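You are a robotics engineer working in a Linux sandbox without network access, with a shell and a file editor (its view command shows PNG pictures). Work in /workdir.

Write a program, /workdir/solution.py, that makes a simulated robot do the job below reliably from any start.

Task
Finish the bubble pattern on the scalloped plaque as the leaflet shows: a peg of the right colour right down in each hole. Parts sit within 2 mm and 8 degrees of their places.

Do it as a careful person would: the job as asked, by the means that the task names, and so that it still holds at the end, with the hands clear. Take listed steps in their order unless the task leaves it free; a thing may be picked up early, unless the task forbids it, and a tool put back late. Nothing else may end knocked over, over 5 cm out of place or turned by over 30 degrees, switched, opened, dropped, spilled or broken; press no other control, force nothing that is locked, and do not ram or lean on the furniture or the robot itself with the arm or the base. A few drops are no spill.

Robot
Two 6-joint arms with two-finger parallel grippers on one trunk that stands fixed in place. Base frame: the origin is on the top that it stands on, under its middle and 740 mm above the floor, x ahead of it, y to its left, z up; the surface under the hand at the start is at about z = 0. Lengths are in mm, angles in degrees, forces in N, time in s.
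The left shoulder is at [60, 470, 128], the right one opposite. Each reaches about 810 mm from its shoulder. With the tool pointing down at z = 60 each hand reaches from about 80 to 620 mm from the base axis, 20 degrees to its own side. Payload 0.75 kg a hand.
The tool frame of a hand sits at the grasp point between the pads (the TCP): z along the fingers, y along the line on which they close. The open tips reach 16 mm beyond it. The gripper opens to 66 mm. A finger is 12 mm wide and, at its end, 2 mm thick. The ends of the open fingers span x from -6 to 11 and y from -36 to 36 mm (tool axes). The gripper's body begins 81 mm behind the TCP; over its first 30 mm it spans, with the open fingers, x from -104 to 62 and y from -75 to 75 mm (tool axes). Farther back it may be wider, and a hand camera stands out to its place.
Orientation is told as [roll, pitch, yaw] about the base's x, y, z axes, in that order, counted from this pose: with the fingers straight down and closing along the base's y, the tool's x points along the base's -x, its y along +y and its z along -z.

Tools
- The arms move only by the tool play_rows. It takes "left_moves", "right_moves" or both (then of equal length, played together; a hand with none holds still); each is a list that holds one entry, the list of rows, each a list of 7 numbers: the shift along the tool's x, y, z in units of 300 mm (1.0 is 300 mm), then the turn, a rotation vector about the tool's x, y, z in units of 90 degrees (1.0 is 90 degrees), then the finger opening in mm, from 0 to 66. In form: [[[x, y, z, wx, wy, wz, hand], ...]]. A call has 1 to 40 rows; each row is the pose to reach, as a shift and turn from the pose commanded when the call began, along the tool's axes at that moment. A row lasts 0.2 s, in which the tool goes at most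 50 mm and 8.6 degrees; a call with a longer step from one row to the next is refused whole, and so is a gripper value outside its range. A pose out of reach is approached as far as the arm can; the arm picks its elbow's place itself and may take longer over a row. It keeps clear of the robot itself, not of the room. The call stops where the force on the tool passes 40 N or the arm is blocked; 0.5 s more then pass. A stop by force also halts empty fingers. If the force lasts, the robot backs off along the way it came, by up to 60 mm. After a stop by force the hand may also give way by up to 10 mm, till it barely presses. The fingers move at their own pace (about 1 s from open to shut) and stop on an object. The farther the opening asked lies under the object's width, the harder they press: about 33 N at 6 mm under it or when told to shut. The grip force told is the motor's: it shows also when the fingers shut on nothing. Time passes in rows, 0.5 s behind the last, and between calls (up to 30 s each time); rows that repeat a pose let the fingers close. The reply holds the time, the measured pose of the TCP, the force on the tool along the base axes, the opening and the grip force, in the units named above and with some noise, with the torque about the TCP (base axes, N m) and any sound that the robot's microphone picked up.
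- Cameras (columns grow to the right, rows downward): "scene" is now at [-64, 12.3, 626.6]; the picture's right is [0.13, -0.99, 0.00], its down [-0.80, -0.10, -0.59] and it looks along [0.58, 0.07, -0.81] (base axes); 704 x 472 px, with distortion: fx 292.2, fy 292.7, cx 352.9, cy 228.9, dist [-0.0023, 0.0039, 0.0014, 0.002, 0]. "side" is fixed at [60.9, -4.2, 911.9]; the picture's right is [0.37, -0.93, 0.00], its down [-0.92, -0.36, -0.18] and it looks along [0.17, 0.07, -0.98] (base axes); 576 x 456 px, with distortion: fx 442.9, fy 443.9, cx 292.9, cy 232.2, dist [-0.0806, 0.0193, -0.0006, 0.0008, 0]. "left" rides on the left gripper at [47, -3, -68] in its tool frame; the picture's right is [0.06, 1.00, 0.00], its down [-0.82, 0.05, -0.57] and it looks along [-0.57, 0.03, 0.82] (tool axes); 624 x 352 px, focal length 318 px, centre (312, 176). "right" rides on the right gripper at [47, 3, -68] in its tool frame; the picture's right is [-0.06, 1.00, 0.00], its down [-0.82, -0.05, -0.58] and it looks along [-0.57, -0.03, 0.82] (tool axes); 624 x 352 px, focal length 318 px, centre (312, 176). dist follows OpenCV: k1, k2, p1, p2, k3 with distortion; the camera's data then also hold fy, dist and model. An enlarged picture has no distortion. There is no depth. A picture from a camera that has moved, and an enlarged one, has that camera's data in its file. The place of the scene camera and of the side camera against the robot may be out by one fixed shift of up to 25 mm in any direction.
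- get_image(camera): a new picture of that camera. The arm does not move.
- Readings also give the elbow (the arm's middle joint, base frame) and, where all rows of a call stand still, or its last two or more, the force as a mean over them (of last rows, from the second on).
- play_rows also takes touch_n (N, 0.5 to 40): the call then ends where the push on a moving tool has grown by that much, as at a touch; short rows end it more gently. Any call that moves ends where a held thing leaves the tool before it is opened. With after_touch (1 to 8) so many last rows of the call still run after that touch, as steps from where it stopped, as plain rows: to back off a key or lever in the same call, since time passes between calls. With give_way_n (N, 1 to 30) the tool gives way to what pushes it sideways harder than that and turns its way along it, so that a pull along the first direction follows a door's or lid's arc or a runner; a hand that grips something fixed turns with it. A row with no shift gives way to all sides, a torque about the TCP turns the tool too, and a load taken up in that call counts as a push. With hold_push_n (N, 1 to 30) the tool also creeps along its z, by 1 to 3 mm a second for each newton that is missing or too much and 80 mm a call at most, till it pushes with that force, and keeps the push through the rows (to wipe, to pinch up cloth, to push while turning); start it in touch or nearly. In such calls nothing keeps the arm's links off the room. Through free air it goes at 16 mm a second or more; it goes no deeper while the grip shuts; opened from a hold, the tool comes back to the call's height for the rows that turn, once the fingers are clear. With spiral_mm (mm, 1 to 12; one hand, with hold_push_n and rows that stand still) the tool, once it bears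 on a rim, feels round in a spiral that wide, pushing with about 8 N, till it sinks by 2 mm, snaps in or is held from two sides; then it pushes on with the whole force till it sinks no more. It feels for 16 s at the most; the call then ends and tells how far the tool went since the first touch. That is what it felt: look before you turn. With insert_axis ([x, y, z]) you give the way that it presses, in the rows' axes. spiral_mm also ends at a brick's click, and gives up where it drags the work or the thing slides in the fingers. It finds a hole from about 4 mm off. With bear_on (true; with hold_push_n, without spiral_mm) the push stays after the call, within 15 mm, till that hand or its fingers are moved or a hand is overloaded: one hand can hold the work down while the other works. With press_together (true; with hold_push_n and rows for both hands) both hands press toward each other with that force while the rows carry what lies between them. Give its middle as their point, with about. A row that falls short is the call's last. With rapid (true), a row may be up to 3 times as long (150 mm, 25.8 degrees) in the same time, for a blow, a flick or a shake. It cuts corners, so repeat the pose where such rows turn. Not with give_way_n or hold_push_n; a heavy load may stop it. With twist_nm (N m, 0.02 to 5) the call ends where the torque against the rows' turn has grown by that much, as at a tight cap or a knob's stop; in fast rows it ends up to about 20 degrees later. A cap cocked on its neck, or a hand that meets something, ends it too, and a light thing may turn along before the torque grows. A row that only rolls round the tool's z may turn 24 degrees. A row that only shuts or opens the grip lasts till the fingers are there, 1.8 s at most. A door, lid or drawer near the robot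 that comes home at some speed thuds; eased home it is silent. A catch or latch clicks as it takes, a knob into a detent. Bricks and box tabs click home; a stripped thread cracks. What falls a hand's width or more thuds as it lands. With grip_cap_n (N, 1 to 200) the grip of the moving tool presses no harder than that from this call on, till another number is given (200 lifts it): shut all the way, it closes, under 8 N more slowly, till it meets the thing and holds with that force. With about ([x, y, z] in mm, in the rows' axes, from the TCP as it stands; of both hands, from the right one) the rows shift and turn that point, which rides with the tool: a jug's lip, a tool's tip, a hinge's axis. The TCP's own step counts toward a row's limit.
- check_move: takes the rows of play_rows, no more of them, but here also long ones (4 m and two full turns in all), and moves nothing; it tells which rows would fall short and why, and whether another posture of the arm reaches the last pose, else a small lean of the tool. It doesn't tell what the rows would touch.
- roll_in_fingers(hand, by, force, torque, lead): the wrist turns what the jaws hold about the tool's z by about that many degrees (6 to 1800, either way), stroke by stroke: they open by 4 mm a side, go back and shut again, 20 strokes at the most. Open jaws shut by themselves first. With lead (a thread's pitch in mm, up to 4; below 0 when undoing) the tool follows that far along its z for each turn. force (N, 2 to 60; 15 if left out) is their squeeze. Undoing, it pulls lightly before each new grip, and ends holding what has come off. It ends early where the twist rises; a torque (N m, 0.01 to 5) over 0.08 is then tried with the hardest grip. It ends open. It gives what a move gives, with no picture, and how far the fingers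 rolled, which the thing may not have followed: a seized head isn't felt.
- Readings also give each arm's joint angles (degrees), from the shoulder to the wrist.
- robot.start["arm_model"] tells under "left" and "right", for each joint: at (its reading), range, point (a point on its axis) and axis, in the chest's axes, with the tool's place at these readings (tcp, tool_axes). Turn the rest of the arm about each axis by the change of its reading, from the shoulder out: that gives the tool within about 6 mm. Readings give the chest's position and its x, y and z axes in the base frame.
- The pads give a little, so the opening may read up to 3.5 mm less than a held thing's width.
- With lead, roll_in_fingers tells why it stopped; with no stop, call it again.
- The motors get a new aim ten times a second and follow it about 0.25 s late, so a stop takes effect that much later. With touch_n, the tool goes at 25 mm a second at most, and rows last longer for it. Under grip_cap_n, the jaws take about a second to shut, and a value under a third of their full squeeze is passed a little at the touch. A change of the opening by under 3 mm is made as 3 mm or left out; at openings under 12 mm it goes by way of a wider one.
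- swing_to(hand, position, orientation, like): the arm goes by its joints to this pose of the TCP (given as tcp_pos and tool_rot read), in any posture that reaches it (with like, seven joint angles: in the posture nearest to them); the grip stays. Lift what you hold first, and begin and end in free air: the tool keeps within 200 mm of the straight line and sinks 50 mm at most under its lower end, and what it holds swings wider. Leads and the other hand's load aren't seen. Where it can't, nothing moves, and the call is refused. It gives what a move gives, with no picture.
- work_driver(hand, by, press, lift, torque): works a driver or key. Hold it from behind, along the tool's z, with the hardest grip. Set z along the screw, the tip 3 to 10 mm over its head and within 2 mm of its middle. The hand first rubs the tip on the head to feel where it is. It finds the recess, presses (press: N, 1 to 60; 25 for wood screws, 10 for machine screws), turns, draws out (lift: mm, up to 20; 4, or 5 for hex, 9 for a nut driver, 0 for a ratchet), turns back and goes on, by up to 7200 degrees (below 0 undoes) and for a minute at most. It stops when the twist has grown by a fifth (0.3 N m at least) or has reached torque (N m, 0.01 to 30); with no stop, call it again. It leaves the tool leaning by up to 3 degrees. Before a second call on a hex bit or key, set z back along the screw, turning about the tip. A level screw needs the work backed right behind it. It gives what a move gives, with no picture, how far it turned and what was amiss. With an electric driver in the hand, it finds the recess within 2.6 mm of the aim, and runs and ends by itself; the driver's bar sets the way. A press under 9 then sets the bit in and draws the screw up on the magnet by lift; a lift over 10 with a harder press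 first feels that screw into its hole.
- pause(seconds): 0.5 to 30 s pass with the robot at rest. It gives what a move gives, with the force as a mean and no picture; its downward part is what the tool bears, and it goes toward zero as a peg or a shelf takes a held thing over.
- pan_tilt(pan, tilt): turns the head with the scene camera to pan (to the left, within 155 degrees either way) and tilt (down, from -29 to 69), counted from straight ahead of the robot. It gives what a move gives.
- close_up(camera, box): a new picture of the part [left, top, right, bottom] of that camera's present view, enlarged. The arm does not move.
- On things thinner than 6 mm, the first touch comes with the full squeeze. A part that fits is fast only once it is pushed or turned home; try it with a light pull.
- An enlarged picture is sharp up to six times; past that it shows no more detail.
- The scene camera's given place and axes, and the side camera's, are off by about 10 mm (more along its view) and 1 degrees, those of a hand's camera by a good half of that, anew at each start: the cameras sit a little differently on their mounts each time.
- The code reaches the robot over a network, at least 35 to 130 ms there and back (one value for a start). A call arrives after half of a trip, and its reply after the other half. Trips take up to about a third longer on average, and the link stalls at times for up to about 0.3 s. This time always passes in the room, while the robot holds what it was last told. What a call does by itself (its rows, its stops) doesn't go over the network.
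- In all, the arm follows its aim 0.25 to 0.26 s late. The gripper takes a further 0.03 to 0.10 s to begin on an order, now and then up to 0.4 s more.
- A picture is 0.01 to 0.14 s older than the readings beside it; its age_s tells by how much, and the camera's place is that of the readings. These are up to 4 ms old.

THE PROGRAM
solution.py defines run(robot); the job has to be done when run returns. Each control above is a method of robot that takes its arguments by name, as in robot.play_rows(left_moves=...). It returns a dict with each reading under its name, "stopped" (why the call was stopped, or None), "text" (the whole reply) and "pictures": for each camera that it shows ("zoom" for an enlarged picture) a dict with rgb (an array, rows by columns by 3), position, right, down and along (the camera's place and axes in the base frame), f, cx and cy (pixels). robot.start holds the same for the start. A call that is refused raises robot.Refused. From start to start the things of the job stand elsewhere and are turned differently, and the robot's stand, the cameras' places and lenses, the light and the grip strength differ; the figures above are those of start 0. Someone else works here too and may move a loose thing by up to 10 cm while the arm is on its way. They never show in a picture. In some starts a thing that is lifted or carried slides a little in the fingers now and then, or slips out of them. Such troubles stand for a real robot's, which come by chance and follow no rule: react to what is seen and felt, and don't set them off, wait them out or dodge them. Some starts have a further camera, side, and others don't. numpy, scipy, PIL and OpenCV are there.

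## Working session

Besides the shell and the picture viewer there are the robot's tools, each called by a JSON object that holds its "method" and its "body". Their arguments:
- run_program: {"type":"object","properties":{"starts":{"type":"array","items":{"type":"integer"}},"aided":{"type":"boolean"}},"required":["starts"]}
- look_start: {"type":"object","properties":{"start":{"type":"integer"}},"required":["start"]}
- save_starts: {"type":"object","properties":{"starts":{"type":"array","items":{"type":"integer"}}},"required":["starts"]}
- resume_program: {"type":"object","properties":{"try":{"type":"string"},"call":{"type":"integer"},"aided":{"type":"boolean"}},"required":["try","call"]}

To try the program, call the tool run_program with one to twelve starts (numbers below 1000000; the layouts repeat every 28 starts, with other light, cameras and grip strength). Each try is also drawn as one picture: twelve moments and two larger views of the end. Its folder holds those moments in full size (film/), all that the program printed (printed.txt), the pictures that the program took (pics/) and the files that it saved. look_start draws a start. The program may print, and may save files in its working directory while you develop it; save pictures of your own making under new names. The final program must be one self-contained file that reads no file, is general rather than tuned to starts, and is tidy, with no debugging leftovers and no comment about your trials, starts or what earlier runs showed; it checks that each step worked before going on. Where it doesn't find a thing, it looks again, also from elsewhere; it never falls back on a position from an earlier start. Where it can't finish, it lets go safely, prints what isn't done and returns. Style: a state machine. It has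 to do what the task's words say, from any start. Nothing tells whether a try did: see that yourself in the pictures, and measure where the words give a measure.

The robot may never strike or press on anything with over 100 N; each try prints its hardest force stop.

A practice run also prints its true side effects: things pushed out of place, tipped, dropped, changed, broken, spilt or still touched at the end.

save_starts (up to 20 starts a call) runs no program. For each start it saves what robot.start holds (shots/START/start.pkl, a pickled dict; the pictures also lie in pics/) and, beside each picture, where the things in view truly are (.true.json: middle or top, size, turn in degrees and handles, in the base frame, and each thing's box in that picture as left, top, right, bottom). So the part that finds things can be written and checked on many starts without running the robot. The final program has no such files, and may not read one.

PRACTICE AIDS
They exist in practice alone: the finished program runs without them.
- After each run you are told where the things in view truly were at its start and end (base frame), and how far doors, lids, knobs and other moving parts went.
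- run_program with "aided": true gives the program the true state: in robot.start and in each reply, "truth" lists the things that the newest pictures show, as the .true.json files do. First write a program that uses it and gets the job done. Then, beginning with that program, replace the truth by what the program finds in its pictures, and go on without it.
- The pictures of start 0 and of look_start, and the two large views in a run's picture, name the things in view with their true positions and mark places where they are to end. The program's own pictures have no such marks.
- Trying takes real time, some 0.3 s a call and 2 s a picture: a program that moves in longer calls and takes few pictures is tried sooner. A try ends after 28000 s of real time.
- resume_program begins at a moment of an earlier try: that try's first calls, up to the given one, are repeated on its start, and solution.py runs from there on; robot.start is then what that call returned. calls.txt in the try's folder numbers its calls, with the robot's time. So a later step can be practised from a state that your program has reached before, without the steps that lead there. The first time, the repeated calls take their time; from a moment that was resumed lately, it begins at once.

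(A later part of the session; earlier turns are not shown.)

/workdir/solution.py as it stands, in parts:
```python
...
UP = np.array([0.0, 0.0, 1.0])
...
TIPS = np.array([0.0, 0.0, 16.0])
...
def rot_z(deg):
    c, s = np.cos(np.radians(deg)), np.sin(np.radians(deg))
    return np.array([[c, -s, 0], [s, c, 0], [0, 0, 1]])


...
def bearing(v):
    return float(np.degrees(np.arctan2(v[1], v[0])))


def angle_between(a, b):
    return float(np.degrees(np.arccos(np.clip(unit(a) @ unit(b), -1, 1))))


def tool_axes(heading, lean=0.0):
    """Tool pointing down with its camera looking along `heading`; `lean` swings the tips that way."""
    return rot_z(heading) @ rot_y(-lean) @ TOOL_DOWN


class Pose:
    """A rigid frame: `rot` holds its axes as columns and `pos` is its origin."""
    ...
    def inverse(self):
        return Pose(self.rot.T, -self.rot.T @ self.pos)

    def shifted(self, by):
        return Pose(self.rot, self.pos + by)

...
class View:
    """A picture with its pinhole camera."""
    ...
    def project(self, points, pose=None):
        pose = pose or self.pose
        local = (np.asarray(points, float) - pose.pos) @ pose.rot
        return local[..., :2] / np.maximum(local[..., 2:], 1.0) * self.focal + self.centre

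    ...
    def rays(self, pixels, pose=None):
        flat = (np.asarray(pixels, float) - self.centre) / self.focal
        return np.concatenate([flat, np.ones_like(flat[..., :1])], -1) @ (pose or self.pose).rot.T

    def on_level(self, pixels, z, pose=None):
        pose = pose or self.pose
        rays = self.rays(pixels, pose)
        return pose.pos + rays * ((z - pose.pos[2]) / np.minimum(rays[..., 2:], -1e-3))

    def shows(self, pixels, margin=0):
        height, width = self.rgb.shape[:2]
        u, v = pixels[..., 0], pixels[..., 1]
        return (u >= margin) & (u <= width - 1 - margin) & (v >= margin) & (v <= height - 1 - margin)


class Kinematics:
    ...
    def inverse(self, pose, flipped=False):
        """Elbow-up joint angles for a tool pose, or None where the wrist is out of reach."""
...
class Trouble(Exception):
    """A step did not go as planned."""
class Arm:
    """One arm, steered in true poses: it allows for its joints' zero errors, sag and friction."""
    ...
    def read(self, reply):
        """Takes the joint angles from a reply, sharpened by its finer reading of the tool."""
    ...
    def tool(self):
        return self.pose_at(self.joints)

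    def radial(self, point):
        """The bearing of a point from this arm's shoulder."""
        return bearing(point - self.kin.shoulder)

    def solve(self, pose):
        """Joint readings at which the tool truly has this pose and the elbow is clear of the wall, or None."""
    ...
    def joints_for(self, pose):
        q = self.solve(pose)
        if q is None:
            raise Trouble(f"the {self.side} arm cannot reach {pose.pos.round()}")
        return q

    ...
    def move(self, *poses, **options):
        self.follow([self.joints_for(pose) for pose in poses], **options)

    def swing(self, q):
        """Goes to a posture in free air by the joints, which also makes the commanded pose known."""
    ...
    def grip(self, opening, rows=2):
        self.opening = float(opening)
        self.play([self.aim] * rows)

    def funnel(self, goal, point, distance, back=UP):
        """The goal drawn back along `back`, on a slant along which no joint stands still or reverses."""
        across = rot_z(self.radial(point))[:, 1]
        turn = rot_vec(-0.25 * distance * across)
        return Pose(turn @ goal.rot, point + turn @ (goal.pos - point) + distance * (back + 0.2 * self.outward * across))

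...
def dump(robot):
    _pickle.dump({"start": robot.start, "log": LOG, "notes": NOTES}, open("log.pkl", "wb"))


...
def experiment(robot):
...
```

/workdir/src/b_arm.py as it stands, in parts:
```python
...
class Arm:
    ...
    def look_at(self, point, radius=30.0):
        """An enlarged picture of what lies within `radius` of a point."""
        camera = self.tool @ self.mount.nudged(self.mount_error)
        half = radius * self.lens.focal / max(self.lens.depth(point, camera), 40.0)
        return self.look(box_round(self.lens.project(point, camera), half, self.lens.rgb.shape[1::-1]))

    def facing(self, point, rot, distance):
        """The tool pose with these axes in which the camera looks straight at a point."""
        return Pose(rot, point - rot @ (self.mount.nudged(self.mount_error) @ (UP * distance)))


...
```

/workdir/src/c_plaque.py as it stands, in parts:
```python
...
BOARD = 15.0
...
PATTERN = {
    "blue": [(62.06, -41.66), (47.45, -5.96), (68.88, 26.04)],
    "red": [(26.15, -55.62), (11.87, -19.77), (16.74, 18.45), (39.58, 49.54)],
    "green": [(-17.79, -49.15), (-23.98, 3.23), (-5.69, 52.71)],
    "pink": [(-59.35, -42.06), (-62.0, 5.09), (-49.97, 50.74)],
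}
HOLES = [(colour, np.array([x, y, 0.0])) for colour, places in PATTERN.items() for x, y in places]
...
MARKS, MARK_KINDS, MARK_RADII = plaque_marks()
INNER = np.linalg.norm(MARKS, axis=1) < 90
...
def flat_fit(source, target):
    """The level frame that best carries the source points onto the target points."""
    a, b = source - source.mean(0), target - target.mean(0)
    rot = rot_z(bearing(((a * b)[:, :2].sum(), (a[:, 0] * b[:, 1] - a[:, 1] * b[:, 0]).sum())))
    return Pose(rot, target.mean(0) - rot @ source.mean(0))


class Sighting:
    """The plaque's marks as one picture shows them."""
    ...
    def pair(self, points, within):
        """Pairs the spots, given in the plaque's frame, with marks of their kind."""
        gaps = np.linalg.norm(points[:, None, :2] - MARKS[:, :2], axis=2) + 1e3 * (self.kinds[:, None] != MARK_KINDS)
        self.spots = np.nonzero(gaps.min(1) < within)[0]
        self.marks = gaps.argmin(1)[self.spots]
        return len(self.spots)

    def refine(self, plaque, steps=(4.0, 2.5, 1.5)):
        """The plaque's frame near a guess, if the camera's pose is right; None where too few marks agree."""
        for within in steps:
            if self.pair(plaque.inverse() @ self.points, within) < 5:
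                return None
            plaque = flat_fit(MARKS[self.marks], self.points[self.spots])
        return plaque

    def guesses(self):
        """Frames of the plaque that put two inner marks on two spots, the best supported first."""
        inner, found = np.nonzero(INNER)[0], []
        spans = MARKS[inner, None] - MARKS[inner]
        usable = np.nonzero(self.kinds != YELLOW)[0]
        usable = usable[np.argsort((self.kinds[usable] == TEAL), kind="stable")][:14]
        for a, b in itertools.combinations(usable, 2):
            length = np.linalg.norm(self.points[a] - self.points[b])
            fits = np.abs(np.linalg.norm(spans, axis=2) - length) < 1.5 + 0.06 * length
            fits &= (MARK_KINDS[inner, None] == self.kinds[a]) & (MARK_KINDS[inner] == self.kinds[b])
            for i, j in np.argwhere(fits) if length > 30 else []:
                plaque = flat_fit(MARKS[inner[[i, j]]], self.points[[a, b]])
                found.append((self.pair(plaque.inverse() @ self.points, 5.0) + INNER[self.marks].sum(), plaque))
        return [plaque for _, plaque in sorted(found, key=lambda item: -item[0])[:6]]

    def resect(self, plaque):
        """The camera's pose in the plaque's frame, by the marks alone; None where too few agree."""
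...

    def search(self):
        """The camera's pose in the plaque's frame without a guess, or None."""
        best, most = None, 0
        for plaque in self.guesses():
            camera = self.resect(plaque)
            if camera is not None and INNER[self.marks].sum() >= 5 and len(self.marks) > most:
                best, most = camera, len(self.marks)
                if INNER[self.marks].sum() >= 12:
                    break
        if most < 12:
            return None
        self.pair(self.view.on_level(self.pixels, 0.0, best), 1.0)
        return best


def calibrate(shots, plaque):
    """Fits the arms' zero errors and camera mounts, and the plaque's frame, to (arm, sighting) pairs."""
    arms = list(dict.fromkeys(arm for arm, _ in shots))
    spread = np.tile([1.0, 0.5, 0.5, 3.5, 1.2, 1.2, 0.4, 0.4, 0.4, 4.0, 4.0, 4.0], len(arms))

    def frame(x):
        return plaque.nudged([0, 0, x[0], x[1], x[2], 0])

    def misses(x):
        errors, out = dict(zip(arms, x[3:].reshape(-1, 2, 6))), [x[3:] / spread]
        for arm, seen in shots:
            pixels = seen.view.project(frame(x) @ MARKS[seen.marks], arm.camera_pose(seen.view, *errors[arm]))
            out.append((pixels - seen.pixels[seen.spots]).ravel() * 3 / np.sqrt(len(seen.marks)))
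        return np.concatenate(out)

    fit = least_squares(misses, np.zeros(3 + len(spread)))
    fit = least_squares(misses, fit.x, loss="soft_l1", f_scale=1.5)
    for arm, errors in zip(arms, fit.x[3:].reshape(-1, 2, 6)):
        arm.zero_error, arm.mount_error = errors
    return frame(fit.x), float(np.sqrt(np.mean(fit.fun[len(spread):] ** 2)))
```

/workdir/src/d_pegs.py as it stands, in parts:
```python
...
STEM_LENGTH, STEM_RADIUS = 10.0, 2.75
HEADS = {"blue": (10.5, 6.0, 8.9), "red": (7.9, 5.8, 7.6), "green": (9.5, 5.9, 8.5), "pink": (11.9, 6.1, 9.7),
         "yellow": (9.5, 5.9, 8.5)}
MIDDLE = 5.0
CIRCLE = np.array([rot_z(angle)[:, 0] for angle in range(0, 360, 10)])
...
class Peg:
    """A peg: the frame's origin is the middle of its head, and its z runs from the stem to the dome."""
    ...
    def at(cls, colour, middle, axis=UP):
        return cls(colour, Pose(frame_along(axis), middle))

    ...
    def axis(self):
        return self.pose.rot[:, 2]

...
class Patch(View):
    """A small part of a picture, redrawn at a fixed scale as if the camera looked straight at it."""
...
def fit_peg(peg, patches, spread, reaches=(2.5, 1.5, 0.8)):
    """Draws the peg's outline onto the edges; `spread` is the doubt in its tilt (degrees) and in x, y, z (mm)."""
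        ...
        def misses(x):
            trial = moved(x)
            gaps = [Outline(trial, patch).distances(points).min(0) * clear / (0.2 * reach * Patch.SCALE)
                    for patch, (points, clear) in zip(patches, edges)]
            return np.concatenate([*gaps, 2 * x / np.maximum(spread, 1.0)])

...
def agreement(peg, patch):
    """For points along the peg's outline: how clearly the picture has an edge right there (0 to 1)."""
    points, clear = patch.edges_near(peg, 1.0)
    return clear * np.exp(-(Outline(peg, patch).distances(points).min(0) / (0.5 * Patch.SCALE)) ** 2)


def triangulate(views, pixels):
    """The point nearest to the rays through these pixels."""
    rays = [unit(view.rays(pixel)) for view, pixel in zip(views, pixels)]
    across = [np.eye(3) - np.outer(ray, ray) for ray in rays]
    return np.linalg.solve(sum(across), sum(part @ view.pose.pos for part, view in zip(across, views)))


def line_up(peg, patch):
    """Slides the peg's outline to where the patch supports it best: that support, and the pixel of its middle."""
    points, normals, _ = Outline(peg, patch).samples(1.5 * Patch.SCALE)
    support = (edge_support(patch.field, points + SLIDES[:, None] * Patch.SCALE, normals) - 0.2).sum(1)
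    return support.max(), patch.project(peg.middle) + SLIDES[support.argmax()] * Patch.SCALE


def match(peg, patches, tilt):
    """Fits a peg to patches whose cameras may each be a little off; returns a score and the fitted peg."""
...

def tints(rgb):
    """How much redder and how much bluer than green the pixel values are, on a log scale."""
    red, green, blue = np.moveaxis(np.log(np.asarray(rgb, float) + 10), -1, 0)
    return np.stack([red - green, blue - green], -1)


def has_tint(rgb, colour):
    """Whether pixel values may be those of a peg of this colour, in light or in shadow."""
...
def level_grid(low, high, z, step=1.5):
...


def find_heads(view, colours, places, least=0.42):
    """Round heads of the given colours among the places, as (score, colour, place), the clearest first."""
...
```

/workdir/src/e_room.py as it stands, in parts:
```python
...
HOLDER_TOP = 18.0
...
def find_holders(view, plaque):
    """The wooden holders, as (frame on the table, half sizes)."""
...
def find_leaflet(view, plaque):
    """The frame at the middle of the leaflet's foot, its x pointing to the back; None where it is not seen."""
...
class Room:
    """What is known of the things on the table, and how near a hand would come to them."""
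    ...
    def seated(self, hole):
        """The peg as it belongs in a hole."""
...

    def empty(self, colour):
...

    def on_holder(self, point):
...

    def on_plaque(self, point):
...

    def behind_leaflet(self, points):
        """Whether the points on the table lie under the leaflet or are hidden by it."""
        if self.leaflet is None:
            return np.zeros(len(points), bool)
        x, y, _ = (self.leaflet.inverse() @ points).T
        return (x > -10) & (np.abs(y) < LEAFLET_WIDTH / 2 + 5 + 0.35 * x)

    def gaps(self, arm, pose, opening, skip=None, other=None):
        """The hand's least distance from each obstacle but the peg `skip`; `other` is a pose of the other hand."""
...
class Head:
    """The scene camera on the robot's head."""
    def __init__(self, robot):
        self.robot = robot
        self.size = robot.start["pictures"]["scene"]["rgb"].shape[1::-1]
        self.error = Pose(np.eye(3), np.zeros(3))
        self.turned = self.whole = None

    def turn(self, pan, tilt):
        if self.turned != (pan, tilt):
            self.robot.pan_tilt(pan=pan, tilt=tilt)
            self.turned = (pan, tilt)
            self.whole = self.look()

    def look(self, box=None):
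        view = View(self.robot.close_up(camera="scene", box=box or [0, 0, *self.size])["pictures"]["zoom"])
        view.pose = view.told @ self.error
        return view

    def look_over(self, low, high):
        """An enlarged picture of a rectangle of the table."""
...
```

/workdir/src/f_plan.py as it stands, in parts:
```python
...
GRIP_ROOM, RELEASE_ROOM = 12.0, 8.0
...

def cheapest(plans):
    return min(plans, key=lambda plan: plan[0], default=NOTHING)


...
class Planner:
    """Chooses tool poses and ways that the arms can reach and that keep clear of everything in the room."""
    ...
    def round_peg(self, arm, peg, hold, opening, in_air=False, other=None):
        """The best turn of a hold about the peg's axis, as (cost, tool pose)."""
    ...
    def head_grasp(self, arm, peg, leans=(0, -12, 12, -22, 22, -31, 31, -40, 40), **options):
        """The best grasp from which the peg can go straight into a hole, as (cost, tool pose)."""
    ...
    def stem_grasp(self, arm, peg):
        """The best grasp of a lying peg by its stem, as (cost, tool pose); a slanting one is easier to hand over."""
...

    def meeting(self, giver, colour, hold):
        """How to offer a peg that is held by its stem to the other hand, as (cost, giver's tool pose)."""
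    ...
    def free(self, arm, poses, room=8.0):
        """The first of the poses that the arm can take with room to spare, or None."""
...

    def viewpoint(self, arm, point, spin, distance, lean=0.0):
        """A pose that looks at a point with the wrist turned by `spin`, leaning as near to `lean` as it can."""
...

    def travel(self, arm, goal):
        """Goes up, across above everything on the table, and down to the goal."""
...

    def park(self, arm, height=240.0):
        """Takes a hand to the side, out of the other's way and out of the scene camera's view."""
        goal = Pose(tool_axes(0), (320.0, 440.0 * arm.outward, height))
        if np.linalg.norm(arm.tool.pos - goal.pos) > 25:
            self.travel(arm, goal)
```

```bash
cd /workdir; cat > src/g_job.py <<'E'


# ---------------------------------------------------------------- the job

State = enum.Enum("State", "START FIND_PLAQUE CALIBRATE SURVEY SEARCH CHOOSE MEASURE PICK HAND_OVER INSPECT "
                           "AIM INSERT RELEASE SET_DOWN RECOVER FINISH")
HEAD_TURNS = [(0, 62), (25, 55), (-25, 55), (0, 42)]
TABLE_TILES = [((x - 145, y - 145), (x + 145, y + 145)) for x in (75, 365) for y in (-290, 0, 290)]
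CALIBRATION_VIEWS = [(0, 0, 230), (-55, 0, 200), (-45, -18, 190), (0, -22, 190), (0, 18, 220), (50, 12, 200), (55, -10, 180), (0, 0, 160)]
PECKS = [(0, 0), (0, 0), (1.9, 0), (-1.9, 0), (0.9, 1.7), (-0.9, -1.7), (-0.9, 1.7), (0.9, -1.7), (3.6, 0), (-3.6, 0)]
MOST_SETBACKS = 24


class Job:
    """The state machine: each state is the method of that name, and returns the next state."""

    def __init__(self, robot):
        self.robot = robot
        self.arms = [Arm(robot, side) for side in ("left", "right")]
        self.arms[0].partner, self.arms[1].partner = self.arms[::-1]
        self.head, self.room = Head(robot), Room()
        self.plan = Planner(self.room)
        self.arm = self.arms[0]
        self.peg = self.grasp = self.held = self.hole = self.entry = self.mouth = None
        self.calibrated = self.up_to_date = self.by_stem = False
        self.inspections = self.searches = self.setbacks = self.surveys = 0
        self.misses, self.given_up = [], set()

    def run(self):
        state = State.START
        while state is not None:
            try:
                state = getattr(self, state.name.lower())()
            except (Trouble, self.robot.Refused) as trouble:
                print(f"{state.name}: {trouble}")
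                self.setbacks += 1
                state = State.RECOVER if self.setbacks < MOST_SETBACKS else State.FINISH

    # ---- getting ready

    def start(self):
        for arm in self.arms:
            arm.swing(arm.joints_for(parked(arm)))
            if arm.width < 60:
                arm.grip(66)
        return State.FIND_PLAQUE

    def find_plaque(self):
        self.room.plaque = self.sight_plaque()[0]
        self.note_furniture()
        return State.CALIBRATE

    def sight_plaque(self):
        """Looks for the plaque with the head: its frame, and the sighting with the camera's pose in that frame."""
        for turn in HEAD_TURNS:
            self.head.turn(*turn)
            guesses = [] if self.room.plaque is None else [(self.room.plaque.pos[:2], 150)]
            for middle, half in guesses + [((265, 0), 215), ((265, 190), 190), ((265, -190), 190)]:
                seen = Sighting(self.head.look_over(np.subtract(middle, half), np.add(middle, half)), 35)
                camera = seen.search(self.room.plaque)
                if camera is not None:
                    return flat_fit(MARKS[seen.marks], seen.points[seen.spots]), seen, camera
        raise Trouble("the plaque is nowhere to be seen")

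    def note_furniture(self):
        self.room.holders = find_holders(self.head.whole, self.room.plaque)
        self.room.leaflet = find_leaflet(self.head.whole, self.room.plaque) or self.room.leaflet

    def calibrate(self):
        """Each hand views the plaque from several sides, which ties both arms and all cameras to one frame."""
        before, shots = self.room.plaque, []
        for arm in self.arms:
            for spin, lean, distance in CALIBRATION_VIEWS:
                pose = self.plan.viewpoint(arm, before.pos, spin, distance, lean)
                if pose is not None:
                    self.plan.travel(arm, pose)
                    seen = Sighting(arm.look())
                    if seen.search() is not None:
                        shots.append((arm, seen))
            self.plan.park(arm)
        self.room.plaque, seen, camera = self.sight_plaque()
        if np.linalg.norm(self.room.plaque @ MARKS - before @ MARKS, axis=1).max() > 2.5:
            raise Trouble("the plaque was moved")
        if any(sum(arm is viewer for viewer, _ in shots) < 4 for arm in self.arms):
            raise Trouble("too few views show the plaque")
        plaque, miss = fit_arms(shots, before)
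        if miss > 1.0:
            raise Trouble("the views of the plaque disagree")
        self.room.plaque, self.calibrated = plaque, True
        self.head.error = seen.view.told.inverse() @ plaque @ camera
        return State.SURVEY

    # ---- finding pegs

    def survey(self):
        """Looks over the whole table with the head: the plaque, what is in its holes, and every loose peg."""
        room = self.room
        for arm in self.arms:
            self.plan.park(arm, low=arm is self.arm and self.held is not None)
        room.plaque, seen, _ = self.sight_plaque()
        room.filled = {hole for hole in range(len(HOLES)) if is_there(room.seated(hole), seen.view)}
        self.head.survey()
        self.note_furniture()
        room.loose = []
        for low, high in TABLE_TILES:
            self.note_heads(self.head.look_over(np.subtract(low, 14), np.add(high, 14)), low, high, 0.6)
        self.up_to_date = True
        return State.CHOOSE if self.held is None else State.AIM

    def note_heads(self, view, low, high, least):
        """Adds the pegs that a view shows in a rectangle of the table to the loose ones."""
        room, places = self.room, level_grid(low, high, 20.0)
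        for _, colour, place in find_heads(view, HEADS, places[~room.behind_leaflet(places)], least):
            level = HOLDER_TOP + 7 if room.on_holder(place) else BOARD + 7 if room.on_plaque(place) else 15.0
            place = view.on_level(view.project(place), level) - 2 * UP
            known = [peg.middle for peg in room.loose] + [room.seated(hole).middle for hole in room.filled]
            if all(np.linalg.norm((place - other)[:2]) > 12 for other in known):
                room.loose.append(Peg.at(colour, place))

    def search(self):
        """Looks for a missing peg from elsewhere: with the head turned, and then with the hands."""
        self.searches += 1
        if self.searches == 1:
            for turn, side in ((HEAD_TURNS[1], 1), (HEAD_TURNS[2], -1)):
                self.head.turn(*turn)
                for x, y in itertools.product((0, 280, 560), (130 * side, 410 * side)):
                    low, high = (x - 140, y - 140), (x + 140, y + 140)
                    self.note_heads(self.head.look_over(np.subtract(low, 14), np.add(high, 14)), low, high, 0.52)
            return State.CHOOSE
        for arm in self.arms:
            arm.grip(66)
            for x, y in ((110, 260), (110, 70), (290, 70), (290, 260), (450, 300)):
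                point = np.array([x, y * arm.outward, 15.0])
                pose = self.plan.viewpoint(arm, point, 0, 290, -15)
                if pose is not None:
                    self.plan.travel(arm, pose)
                    self.note_heads(arm.look(), point[:2] - 125, point[:2] + 125, 0.5)
            self.plan.park(arm)
        return State.CHOOSE

    def missed(self, peg):
        """How often a peg at this place could not be taken."""
        return sum(np.linalg.norm((peg.middle - place)[:2]) < 9 for place in self.misses)

    def choose(self):
        """Takes the colours in the leaflet's order, and picks a peg and the hand for it."""
        colour = next((colour for colour in PATTERN if self.room.empty(colour) and colour not in self.given_up), None)
        pegs = [peg for peg in self.room.loose if peg.colour == colour and self.missed(peg) < 4]
        if not pegs and not self.up_to_date:
            return State.SURVEY
        if colour is None:
            return State.FINISH
        if self.searches < 2 and all(self.missed(peg) > 1 for peg in pegs):
            return State.SEARCH
        if not pegs:
            self.given_up.add(colour)
            return State.CHOOSE
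        self.peg = min(pegs, key=lambda peg: (self.missed(peg), not self.room.on_plaque(peg.middle), peg.middle[1] * self.arm.outward < 0))
        near, far = sorted(self.arms, key=lambda arm: np.linalg.norm(self.peg.middle - arm.kin.shoulder))
        self.arm = far if self.missed(self.peg) % 2 and np.linalg.norm(self.peg.middle - far.kin.shoulder) < 600 else near
        self.plan.park(self.arm.partner)
        return State.MEASURE

    def measure(self):
        """Views the chosen peg from two sides, or three if it does not stand upright, and plans the grasp."""
        arm, room, guess = self.arm, self.room, self.peg
        self.misses.append(guess.middle)
        self.up_to_date, arm.opening = False, 66.0
        patches, peg = [], None
        for spin, lean in ((-55, 0), (55, 0), (0, 18), (140, -10), (-140, -10)):
            pose = self.plan.viewpoint(arm, guess.middle, spin, 160, lean)
            if pose is None:
                continue
            self.plan.travel(arm, pose)
            patches += self.spot(guess, arm.look_at(guess.middle, 42))
            if not patches and spin > 0:
                break
            if len(patches) >= 2:
                peg, sure = room.identify(guess.colour, patches)
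                if sure or len(patches) == 4:
                    break
        if peg is None:
            raise Trouble(f"no {guess.colour} peg is at {guess.middle[:2].round()}")
        room.loose.remove(guess)
        for hole in room.empty(peg.colour):
            if peg.axis[2] > 0.99 and np.linalg.norm(peg.middle - room.seated(hole).middle) < 2.2:
                room.filled.add(hole)
                return State.CHOOSE
        room.loose.append(peg)
        cost, pose = self.plan.head_grasp(arm, peg)
        self.by_stem = cost > 5 and peg.axis[2] < 0.35
        if self.by_stem:
            cost, pose = self.plan.stem_grasp(arm, peg)
        if not np.isfinite(cost):
            raise Trouble(f"the {arm.side} hand cannot take the {peg.colour} peg at {peg.middle[:2].round()}")
        self.peg, self.grasp = peg, pose
        return State.PICK

    def spot(self, guess, view):
        """A list with the patch of the view round the peg that is near the guess, or an empty one."""
        places = level_grid(guess.middle[:2] - 27, guess.middle[:2] + 27, guess.middle[2] + 2, 1.0)
        heads = [(score - np.linalg.norm(place - guess.middle) / 80, place)
                 for score, colour, place in find_heads(view, HEADS, places, 0.36) if colour == guess.colour]
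        return [Patch(view, max(heads, key=lambda head: head[0])[1])] if heads else []

    # ---- taking pegs

    def in_hand(self):
        return Peg(self.peg.colour, self.arm.tool @ self.held)

    def holding(self, arm):
        """Whether the fingers stand as they do on the part of the peg that they are meant to hold."""
        width = 2 * (STEM_RADIUS if self.by_stem else self.peg.radius)
        return width - 4.0 < arm.width < width + 2.0 and arm.opening < width

    def close_on(self, arm, peg, pose, back):
        """Takes a last look at a peg from just before the grasp, closes on it, and returns its pose in the hand."""
        width = 2 * (STEM_RADIUS if self.by_stem else peg.radius)
        arm.opening = width + GRIP_ROOM
        if back is UP:
            self.plan.travel(arm, arm.funnel(pose, peg.middle, 26, back))
        else:
            self.plan.travel(arm, arm.funnel(pose, peg.middle, 26, back).shifted(40 * back))
            arm.move(arm.funnel(pose, peg.middle, 26, back))
        seen, clear = locate(peg, arm.look_at(peg.middle), back)
        if clear < 0.3:
            raise Trouble(f"the {peg.colour} peg is no longer there")
        pose = pose.shifted(seen.middle - peg.middle)
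        arm.move(arm.funnel(pose, seen.middle, 12, back))
        for _ in range(3):
            arm.move(pose, pace=8)
            miss = np.abs(pose.inverse() @ arm.tool.pos)
            if (miss < (2.0, 1.0, 1.6)).all():
                break
        if miss.max() > 2.5:
            raise Trouble(f"the {arm.side} hand does not get down round the {peg.colour} peg")
        held = arm.tool.inverse() @ seen.pose
        arm.grip(max(width - 8, 0), rows=5)
        if not self.holding(arm):
            raise Trouble(f"the {arm.side} hand has not got hold of the {peg.colour} peg")
        return held.shifted([0, -held.pos[1], 0])

    def pick(self):
        arm = self.arm
        self.held, self.inspections = self.close_on(arm, self.peg, self.grasp, UP), 0
        self.room.loose.remove(self.peg)
        self.misses.pop()
        arm.move(arm.tool.shifted(13 * UP), pace=6, free=False)
        return State.HAND_OVER if self.by_stem else State.AIM

    def hand_over(self):
        """One hand offers the peg by its stem, and the other takes it by the head."""
        giver, taker, colour = self.arm, self.arm.partner, self.peg.colour
        cost, offer = self.plan.meeting(giver, colour, self.held.inverse())
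        if not np.isfinite(cost):
            return State.SET_DOWN
        self.plan.park(taker)
        self.plan.travel(giver, offer)
        peg, taker.opening = self.in_hand(), 66.0
        cost, pose = self.plan.head_grasp(taker, peg, in_air=True)
        if not np.isfinite(cost):
            return State.SET_DOWN
        views = [self.plan.free(taker, [taker.facing(peg.middle, pose.rot @ rot_z(spin), 170)]) for spin in (-50, 50, 0, -90, 90)]
        patches = []
        for view in [view for view in views if view is not None][:2]:
            self.plan.travel(taker, view)
            patches += self.spot(peg, taker.look_at(peg.middle, 42))
        if len(patches) < 2 or not self.holding(giver):
            raise Trouble(f"the {taker.side} hand does not see the peg that is offered")
        middle = triangulate(patches, [patch.centre for patch in patches])
        seen = match(Peg.at(colour, middle, peg.axis), patches, 4.0)[1]
        self.by_stem = False
        try:
            held = self.close_on(taker, seen, pose.shifted(seen.middle - peg.middle), -pose.rot[:, 2])
        except Trouble:
            self.by_stem = True
            raise
        giver.grip(24, rows=4)
        giver.move(giver.tool.shifted(-40 * giver.tool.rot[:, 2]), pace=10, free=False)
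        self.arm, self.held = taker, held
        return State.INSPECT

    def inspect(self):
        """The free hand looks at the held peg from two sides, since the holding hand cannot see the stem."""
        arm, helper = self.arm, self.arm.partner
        self.inspections += 1
        self.plan.park(helper)
        shown = Peg.at(self.peg.colour, np.array([245.0, 80.0 * arm.outward, 95.0]))
        pose = self.plan.round_peg(arm, shown, self.held.inverse(), arm.width)[1]
        if pose is None:
            return State.SET_DOWN
        self.plan.travel(arm, pose)
        peg, helper.opening, patches = self.in_hand(), 66.0, []
        for turn in (-35, 35):
            heading = helper.radial(peg.middle) + turn
            view = self.plan.free(helper, (helper.facing(peg.middle, tool_axes(heading, lean), distance)
                                           for distance in (200, 230, 260, 290) for lean in (42, 32)))
            if view is not None:
                self.plan.travel(helper, view)
                patches.append(Patch(helper.look_at(peg.middle), peg.middle))
        self.plan.park(helper)
        if len(patches) == 2:
            score, seen = max(orientations(peg, patches, 50.0), key=lambda found: found[0])
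            if score > 0:
                self.held = arm.tool.inverse() @ seen.pose
        return State.AIM

    # ---- setting pegs

    def aim(self):
        """Hovers over the hole and measures, in the hand's own pictures, where the hole and the peg are."""
        arm, room = self.arm, self.room
        cost, placing = self.plan.placing(arm, self.peg.colour, self.held.inverse())
        if not np.isfinite(cost):
            return State.SET_DOWN
        self.hole, self.entry = placing
        expected = room.plaque @ HOLES[self.hole][1]
        self.up_to_date = False
        self.plan.travel(arm, arm.funnel(self.entry, expected, 22))
        if not self.holding(arm):
            raise Trouble(f"the {self.peg.colour} peg has slipped")
        seen = Sighting(arm.look())
        camera = seen.search(room.plaque)
        if camera is None:
            raise Trouble("the plaque is not where it was")
        plaque = seen.view.pose @ camera.inverse()
        self.mouth = plaque @ HOLES[self.hole][1]
        if np.linalg.norm(self.mouth - expected) > 6:
            room.plaque = flat_fit(MARKS, plaque @ MARKS * [1, 1, 0] + BOARD * UP)
            raise Trouble("the plaque was moved")
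        if not self.check_held() and self.inspections == 0:
            return State.INSPECT
        return State.INSERT

    def check_held(self, peg=None):
        """Corrects the peg's place in the hand by a picture; tells whether it sat about as expected."""
        peg = peg or self.in_hand()
        seen, clear = locate(peg, self.arm.look_at(peg.middle, 22), UP)
        if clear > 0.25:
            self.held = self.arm.tool.inverse() @ seen.pose
        return clear > 0.25 and np.linalg.norm(seen.middle - peg.middle) < 2.5

    def over_hole(self, offset, height):
        """The tool pose that has the end of the stem this far beside and above the mouth of the hole."""
        foot = self.held @ (-UP * (MIDDLE + STEM_LENGTH))
        return Pose(self.entry.rot, self.mouth + offset + UP * height - self.entry.rot @ foot)

    def stem_height(self):
        return (self.in_hand().point(-STEM_LENGTH) - self.mouth)[2]

    def insert(self):
        """Lowers the stem into the hole; where it lands on the rim, lifts it and tries beside that spot."""
        arm = self.arm
        for index, peck in enumerate(PECKS if self.inspections else PECKS[:4]):
            offset = -self.entry.rot[:, :2] @ peck * [1, 1, 0]
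            for height in (9.0, 2.5):
                arm.move(arm.funnel(self.over_hole(offset, 0), self.mouth, height))
            arm.move(self.over_hole(offset, 0), self.over_hole(offset, -3.5), free=False)
            for reached, depth in ((-1.6, -7.0), (-4.8, -STEM_LENGTH - 0.3)):
                if self.stem_height() < reached:
                    arm.move(self.over_hole(offset, depth), free=False)
            height = self.stem_height()
            if not self.holding(arm):
                raise Trouble(f"the {self.peg.colour} peg has slipped")
            if height < -7.0:
                return State.RELEASE
            if index == 0 and height > -3.0:
                peg = self.in_hand()
                self.check_held(Peg(peg.colour, peg.pose.shifted(-height * UP)))
            arm.move(arm.tool.shifted(UP * (5 - min(height, 0))), pace=6, free=False)
        return State.INSPECT if self.inspections < 2 else State.SET_DOWN

    def release(self):
        """Lets go, draws back, and checks that the peg is right down in its hole."""
        arm, peg = self.arm, Peg.at(self.peg.colour, self.mouth + MIDDLE * UP)
        self.let_go()
        arm.move(arm.tool.shifted(12 * UP), arm.funnel(self.over_hole(0, 0), self.mouth, 22), pace=10, free=False)
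        if not is_there(peg, arm.look_at(peg.middle)):
            raise Trouble(f"the {peg.colour} peg is not right down in its hole")
        self.room.filled.add(self.hole)
        self.searches = 0
        return State.CHOOSE

    def let_go(self):
        self.held = None
        self.arm.grip(self.arm.width + RELEASE_ROOM + 1.5, rows=4)

    def set_down(self):
        """Lays the held peg on a free part of the table, to be taken afresh."""
        arm = self.arm
        spots = [arm.kin.shoulder * [1, 1, 0] + rot_z(-arm.outward * angle)[:, 0] * reach
                 for angle in range(20, 100, 8) for reach in (300, 345, 390)]
        poses = []
        for spot in spots:
            rot = tool_axes(arm.radial(spot))
            peg = Peg(self.peg.colour, Pose(rot, spot) @ self.held)
            poses.append(Pose(rot, spot + UP * max(1.0 - peg.lowest, TIPS[2] + 3)))
        poses = [pose for pose in poses if arm.solve(pose) is not None]
        pose = max(poses, key=lambda pose: np.minimum(self.room.gaps(arm, pose, 40), 45).sum())
        self.plan.travel(arm, pose.shifted(12 * UP))
        arm.move(pose, free=False)
        self.let_go()
        raise Trouble(f"the {self.peg.colour} peg was put down")

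    # ---- setbacks and the end

    def recover(self):
        """Opens the hands that hold nothing, draws them back, and starts again from a fresh look at the table."""
        if not self.calibrated:
            return State.START
        if self.held is not None and not self.holding(self.arm):
            self.held = None
        for arm in (self.arm.partner, self.arm):
            if (self.held is None or arm is not self.arm) and arm.opening < arm.width + 3:
                arm.grip(min(arm.width + GRIP_ROOM, 66), rows=4)
        if self.held is not None and self.by_stem:
            taker = self.arm.partner
            if np.linalg.norm(taker.tool.pos - self.arm.tool.pos) < 80:
                taker.move(taker.tool.shifted(-45 * taker.tool.rot[:, 2]), pace=10, free=False)
            self.plan.park(taker)
            return State.SET_DOWN
        return State.SURVEY

    def finish(self):
        """Leaves both hands empty and clear of the table, and tells what is not done."""
        steps = [self.set_down] if self.held is not None else []
        for step in steps + [functools.partial(self.plan.park, arm) for arm in self.arms if self.room.plaque is not None]:
            try:
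                step()
            except (Trouble, self.robot.Refused) as trouble:
                print(f"FINISH: {trouble}")
        for colour in PATTERN:
            if self.room.empty(colour):
                print(f"Not done: {len(self.room.empty(colour))} {colour} hole(s) without a peg.")
        if len(self.room.filled) == len(HOLES):
            print("Done: every hole has its peg.")


def run(robot):
    Job(robot).run()
E
python3 - <<'E'
s=open('/workdir/src/f_plan.py').read()
s=s.replace('''    def park(self, arm, height=240.0):
        """Takes a hand to the side, out of the other's way and out of the scene camera's view."""
        goal = Pose(tool_axes(0), (320.0, 440.0 * arm.outward, height))
        if np.linalg.norm(arm.tool.pos - goal.pos) > 25:
            self.travel(arm, goal)
''','''    def park(self, arm, low=False):
        if np.linalg.norm(arm.tool.pos - parked(arm, low).pos) > 25:
            self.travel(arm, parked(arm, low))
''')
s=s.replace('''def cheapest(plans):''','''def parked(arm, low=False):
    """A pose at the side, out of the other hand's way and out of the scene camera's view."""
    return Pose(tool_axes(0), (340.0, 440.0 * arm.outward, 95.0 if low else 240.0))


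def cheapest(plans):''')
open('/workdir/src/f_plan.py','w').write(s)

s=open('/workdir/src/e_room.py').read()
s=s.replace('''        self.turned = self.whole = None

    def turn(self, pan, tilt):
        if self.turned != (pan, tilt):
            self.robot.pan_tilt(pan=pan, tilt=tilt)
            self.turned = (pan, tilt)
            self.whole = self.look()
''','''        self.turned = self.whole = None

    def turn(self, pan, tilt):
        if self.turned != (pan, tilt):
            self.robot.pan_tilt(pan=pan, tilt=tilt)
            self.turned = (pan, tilt)
            self.survey()

    def survey(self):
        self.whole = self.look()
''')
s=s.replace('''    def behind_leaflet(self, points):''','''    def footing(self, peg):
        """How far a peg's height is from any at which it could rest where it is, in mm."""
        levels = [0.0]
        if self.on_holder(peg.middle):
            levels += [HOLDER_TOP, HOLDER_TOP - STEM_LENGTH]
        if self.on_plaque(peg.middle):
            levels += [BOARD, BOARD - STEM_LENGTH]
        return min(abs(peg.lowest - level) for level in levels)

    def identify(self, colour, patches):
        """The peg that the patches show, or None, and whether more views could hardly change that."""
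        guess = Peg.at(colour, triangulate(patches, [patch.centre for patch in patches]))
        if not 0 < guess.middle[2] < 45:
            return None, False
        score, upright = match(guess, patches, 0.01)
        if score > 8 * len(patches) and self.on_holder(upright.middle) and abs(upright.middle[2] - HOLDER_TOP - MIDDLE) < 3:
            return upright, True
        found = [(score + 2 * len(patches), upright)] + [item for item in orientations(guess, patches) if item[1].axis[2] < 0.95]
        found = sorted(((score - 2 * max(self.footing(peg) - 1.5, 0), peg) for score, peg in found), key=lambda item: -item[0])
        score, peg = found[0]
        rival = max((other for other, rival in found if angle_between(rival.axis, peg.axis) > 25), default=-np.inf)
        if score < 2 * len(patches):
            return None, False
        return peg, score - rival > 5 and (peg is upright or len(patches) > 2)

    def behind_leaflet(self, points):''')
open('/workdir/src/e_room.py','w').write(s)

s=open('/workdir/src/d_pegs.py').read()
s=s.replace('''def tints(rgb):''','''def locate(peg, view, level):
    """The peg moved across the direction `level` to where one view shows it, and how clearly it shows (0 to 1)."""
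    patch = Patch(view, peg.middle)
    rough = Peg(peg.colour, peg.pose.shifted(patch.rays(line_up(peg, patch)[1]) * patch.depth(peg.middle) + patch.pose.pos - peg.middle))
    seen = fit_peg(rough, [patch], (0.01, 3, 3, 3), (1.4, 0.8))
    sight = seen.middle - patch.pose.pos
    middle = patch.pose.pos + sight * ((peg.middle - patch.pose.pos) @ level) / (sight @ level)
    return Peg(peg.colour, Pose(peg.pose.rot, middle)), agreement(seen, patch).mean()


def is_there(peg, view):
    """Whether a view shows a peg of that colour in just that place."""
    face = view.project(peg.middle + CIRCLE[::3] * 4.5 + 3 * UP)
    if not view.shows(face, 3).all() or has_tint(pick(cv2.blur(view.rgb, (3, 3)), face), peg.colour).mean() < 0.6:
        return False
    seen, clear = locate(peg, view, UP)
    return clear > 0.3 and np.linalg.norm(seen.middle - peg.middle) < 1.8


def tints(rgb):''')
open('/workdir/src/d_pegs.py','w').write(s)

s=open('/workdir/src/c_plaque.py').read()
a=s.index("    def refine(self, plaque"); b=s.index("    def guesses(self):")
s=s[:a]+s[b:]
a=s.index("    def search(self):"); b=s.index("def calibrate(")
s=s[:a]+'''    def search(self, expected=None):
        """The camera's pose in the plaque's frame, or None; the expected frame of the plaque is tried first."""
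        if expected is not None:
            camera = self.resect(expected)
            if camera is not None and INNER[self.marks].any() and len(self.marks) >= 0.8 * len(self.pixels):
                return camera
        best, most = None, 0
        for plaque in ([] if expected is None else [expected]) + self.guesses():
            camera = self.resect(plaque)
            if camera is not None and INNER[self.marks].sum() >= 4 and len(self.marks) + INNER[self.marks].sum() > most:
                best, most = camera, len(self.marks) + INNER[self.marks].sum()
        if most < 15:
            return None
        self.pair(self.view.on_level(self.pixels, 0.0, best), 1.0)
        return best


'''+s[b:]
s=s.replace("def calibrate(shots, plaque):","def fit_arms(shots, plaque):").replace("0.4, 0.4, 0.4, 4.0, 4.0, 4.0]","0.4, 0.4, 0.4, 4.0, 4.0, 6.0]")
open('/workdir/src/c_plaque.py','w').write(s)
E
cat > dev/hook2.py <<'E'


# ---------------------------------------------------------------- development hooks
import pickle as _pickle, traceback as _tb, time as _time
np.set_printoptions(precision=1, suppress=True, linewidth=200)
LOG, NOTES, OUT, TRUTH = [], [], [], {}
_print = print


def say(*a):
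    OUT.append(" ".join(str(x) for x in a))


def print(*a):
    say("!!", *a); _print(round(SPY[0].last["t"]), *a)


class Spy:
    def __init__(self, robot):
        self._r = robot
        self.start, self.Refused = robot.start, robot.Refused
        self.last = robot.start

    def __getattr__(self, name):
        f = getattr(self._r, name)

        def call(**kw):
            r = f(**kw)
            d = {k: v for k, v in r.items() if k != "pictures"}
            d["pictures"] = {k: {a: b for a, b in v.items() if a != "rgb"} for k, v in r.get("pictures", {}).items()}
            for k, v in r.get("pictures", {}).items():
                d["pictures"][k]["png"] = cv2.imencode(".png", np.ascontiguousarray(v["rgb"]))[1]
            d["call"], d["args"] = name, kw
            LOG.append(d)
            if "t" in r:
                self.last = r
            if r.get("stopped"):
                say("   STOP", len(LOG) - 1, r["stopped"])
            for l in r["text"].split("\n"):
                if "heard" in l or "sound" in l or "out of reach" in l or "short" in l: say("   TEXT", len(LOG) - 1, l[:200])
            return r
        return call


SPY = []


def pp(p):
    return None if p is None else (p.rot.copy(), p.pos.copy())


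def pg(p):
    return None if p is None else (p.colour, p.pose.rot.copy(), p.pose.pos.copy())


def note(tag, **kw):
    NOTES.append(dict(tag=tag, at=len(LOG), **kw))


def true_near(colour, p):
    T = [t for d in LOG[-3:] for t in d.get("truth", []) if t["name"].startswith(colour)]
    if not T: return ""
    t = min(T[::-1], key=lambda t: np.linalg.norm(np.array(t["centre"]) - p))
    return f"[true {t['centre']} tilt {t['tilt']}]"


def tilt(p):
    return f"tilt {angle_between(p.axis, UP):.0f}@{bearing(p.axis):.0f}"


_View = View.__init__
def _vi(self, picture):
    _View(self, picture); self.index = len(LOG) - 1
View.__init__ = _vi
_Patch = Patch.__init__
def _pi(self, view, target):
    _Patch(self, view, target); self.source = (view.index, pp(view.pose), np.array(target, float))
Patch.__init__ = _pi

_identify = Room.identify
def _id(self, colour, patches):
    peg, sure = _identify(self, colour, patches)
    note("identify", colour=colour, patches=[p.source for p in patches], peg=pg(peg), sure=sure, plaque=pp(self.plaque), holders=[(pp(f), h) for f, h in self.holders])
    say("   identify", len(NOTES) - 1, len(patches), sure, *(("None",) if peg is None else (peg.middle, tilt(peg), true_near(colour, peg.middle))))
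    return peg, sure
Room.identify = _id

_locate = locate
def locate(peg, view, level):
    seen, clear = _locate(peg, view, level)
    note("locate", peg=pg(peg), seen=pg(seen), view=(view.index, pp(view.pose)), level=level, clear=clear, state=STATE[0])
    if STATE[0] != "survey": say("   locate", len(NOTES) - 1, "shift", seen.middle - peg.middle, f"clear {clear:.2f}", true_near(peg.colour, peg.middle) if STATE[0] != "pick" else "")
    return seen, clear

_orientations = orientations
def orientations(peg, patches, within=180.0):
    found = _orientations(peg, patches, within)
    note("orient", peg=pg(peg), patches=[p.source for p in patches], within=within, found=[(s, pg(p)) for s, p in found], state=STATE[0])
    say("   orient", len(NOTES) - 1, *[f"{s:.0f}:{tilt(p)} z{p.middle[2]:.0f}" for s, p in sorted(found, key=lambda f: -f[0])[:3]])
    return found

_fit_arms = fit_arms
def fit_arms(shots, plaque):
    plaque, miss = _fit_arms(shots, plaque)
    say("   calib", [sum(a.side == s for a, _ in shots) for s in ("left", "right")], f"rms {miss:.2f}", plaque.pos, *[f"{a.zero_error}{a.mount_error}" for a in dict.fromkeys(a for a, _ in shots)])
    return plaque, miss

_search = Sighting.search
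def _se(self, expected=None):
    camera = _search(self, expected)
    note("plaque", view=(self.view.index, pp(self.view.pose)), expected=pp(expected), camera=pp(camera), state=STATE[0])
    if STATE[0] != "calibrate" or camera is None: say("   plaque", len(NOTES) - 1, len(self.pixels), "spots", None if camera is None else (len(self.marks), int(INNER[self.marks].sum()), (self.view.pose @ camera.inverse()).pos, round(angle_between((self.view.pose @ camera.inverse()).rot[:, 2], UP), 1)))
    return camera
Sighting.search = _se

_move = Arm.move
def _mv(self, *poses, **kw):
    _move(self, *poses, **kw)
    if STATE[0] in ("pick", "insert", "hand_over"):
        e = (self.tool @ TIPS - poses[-1] @ TIPS) @ rot_z(self.radial(self.tool.pos))
        say("     move", len(LOG) - 1, f"z {(poses[-1] @ TIPS)[2]:.1f} miss", e, "F", np.array(self.robot.last[self.side + "_wrist_force"]), "w", self.width)
Arm.move = _mv

STATE = [""]
def _wrap(name):
    f = getattr(Job, name)
    def g(self):
        STATE[0] = name; t0 = _time.process_time()
        say(f"{name.upper()} call {len(LOG)} t {self.robot.last['t']:.0f}", self.arm.side, *((self.peg.colour, self.peg.middle) if name in ("measure",) else ()),
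            *(("held", self.held.pos, self.held.rot[:, 2] * 57.3, "hole", self.hole) if self.held is not None else ()))
        out = f(self)
        if name in ("survey", "search"): say("   filled", sorted(self.room.filled), "loose", [(p.colour[:2], *p.middle.round().astype(int).tolist()) for p in self.room.loose], "holders", len(self.room.holders), "leaflet", self.room.leaflet and self.room.leaflet.pos)
        if name == "measure" and out is State.PICK: say("   grasp", "stem" if self.by_stem else "head", f"lean {angle_between(self.grasp.rot[:, 2], -self.peg.axis):.0f}", self.arm.solve(self.grasp).round())
        return out
    setattr(Job, name, g)
for _s in State:
    _wrap(_s.name.lower())


def run(robot):
    SPY.append(Spy(robot))
    job = Job(SPY[0])
    try:
        globals().get("drive", Job.run)(job)
    except Exception:
        print(_tb.format_exc())
    T = SPY[0].last
    _print("pecks", sum(l.startswith("INSERT") for l in OUT), "inspect", sum(l.startswith("INSPECT") for l in OUT), "cpu", round(_time.process_time()), "pics", sum(bool(d["pictures"]) for d in LOG))
    open("trace.txt", "w").write("\n".join(OUT))
    _pickle.dump({"start": robot.start, "log": LOG, "notes": NOTES}, open("log.pkl", "wb"))
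E
cat > dev/mk.sh <<'E'
#!/bin/bash
# usage: mk.sh [clean | experiment.py]
cd /workdir
if [ "$1" = clean ]; then cat src/[a-g]_*.py > solution.py; else cat src/[a-g]_*.py dev/hook2.py $1 > solution.py; fi
python3 -c "import ast;ast.parse(open('solution.py').read())"; python3 -m pyflakes solution.py 2>/dev/null | head
E
dev/mk.sh
```

```text
(no output)
```

{"method": "run_program", "body": {"starts": [5], "aided": true}}

```text
start 5: the program ran to its end; ended at 132 s after 67 calls; force stops 0; side effects: plaque disc is still touched; picture: runs/018_start5/film.png
truly, at the start (base frame, mm): scalloped plaque middle [218.0, 19.0, 9.0], turned -82.0 degrees; blue bubble peg middle [166.0, 296.0, 20.0], turned -121.0 degrees; blue bubble peg middle [205.0, -295.0, 12.0], turned -174.0 degrees; blue bubble peg middle [218.0, 211.0, 20.0], turned -121.0 degrees; red bubble peg middle [204.0, 273.0, 19.0], turned -121.0 degrees; red bubble peg middle [276.0, -181.0, 19.0], turned -90.0 degrees; red bubble peg middle [256.0, 188.0, 19.0], turned -121.0 degrees; red bubble peg middle [231.0, -227.0, 19.0], turned -90.0 degrees; green bubble peg middle [181.0, 234.0, 20.0], turned -121.0 degrees; green bubble peg middle [188.0, -181.0, 20.0], turned -90.0 degrees; green bubble peg middle [320.0, -181.0, 20.0], turned -90.0 degrees; pink bubble peg middle [280.0, 228.0, 21.0], turned -121.0 degrees; pink bubble peg middle [232.0, -181.0, 21.0], turned -90.0 degrees; pink bubble peg middle [242.0, 250.0, 21.0], turned -121.0 degrees; plaque leaflet middle [471.0, 0.0, 133.0], turned -92.0 degrees; yellow bubble peg middle [275.0, -227.0, 20.0], turned -90.0 degrees
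truly, at the end (base frame, mm): scalloped plaque middle [218.0, 19.0, 9.0], turned -82.0 degrees; blue bubble peg middle [166.0, 295.0, 20.0], turned -121.0 degrees; blue bubble peg middle [205.0, -295.0, 12.0], turned -174.0 degrees; blue bubble peg middle [283.0, 53.0, 17.0], turned -174.0 degrees; red bubble peg middle [204.0, 273.0, 19.0], turned -121.0 degrees; red bubble peg middle [276.0, -181.0, 19.0], turned -90.0 degrees; red bubble peg middle [255.0, 188.0, 19.0], turned -121.0 degrees; red bubble peg middle [231.0, -227.0, 19.0], turned -90.0 degrees; green bubble peg middle [180.0, 233.0, 20.0], turned -121.0 degrees; green bubble peg middle [188.0, -181.0, 20.0], turned -90.0 degrees; green bubble peg middle [320.0, -181.0, 20.0], turned -90.0 degrees; pink bubble peg middle [279.0, 227.0, 21.0], turned -121.0 degrees; pink bubble peg middle [232.0, -181.0, 21.0], turned -90.0 degrees; pink bubble peg middle [242.0, 250.0, 21.0], turned -121.0 degrees; plaque leaflet middle [471.0, 0.0, 133.0], turned -92.0 degrees; drop holder middle [211.0, 242.0, 9.0], turned -121.0 degrees
132 Traceback (most recent call last):
  File "solution.py", line 1708, in run
    globals().get("drive", Job.run)(job)
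    ~~~~~~~~~~~~~~~~~~~~~~~~~~~~~~~^^^^^
  File "solution.py", line 1157, in run
    state = getattr(self, state.name.lower())()
  File "solution.py", line 1695, in g
    out = f(self)
  File "solution.py", line 1501, in release
    arm.move(arm.tool.shifted(12 * UP), arm.funnel(self.over_hole(0, 0), self.mouth, 22), pace=10, free=False)
                                                   ~~~~~~~~~~~~~~^^^^^^
  File "solution.py", line 1469, in over_hole
    foot = self.held @ (-UP * (MIDDLE + STEM_LENGTH))
           ~~~~~~~~~~^~~~~~~~~~~~~~~~~~~~~~~~~~~~~~~~
ValueError: matmul: Input operand 0 does not have enough dimensions (has 0, gufunc core with signature (n?,k),(k,m?)->(n?,m?) requires 1)

pecks 1 inspect 0 cpu 13 pics 32
```

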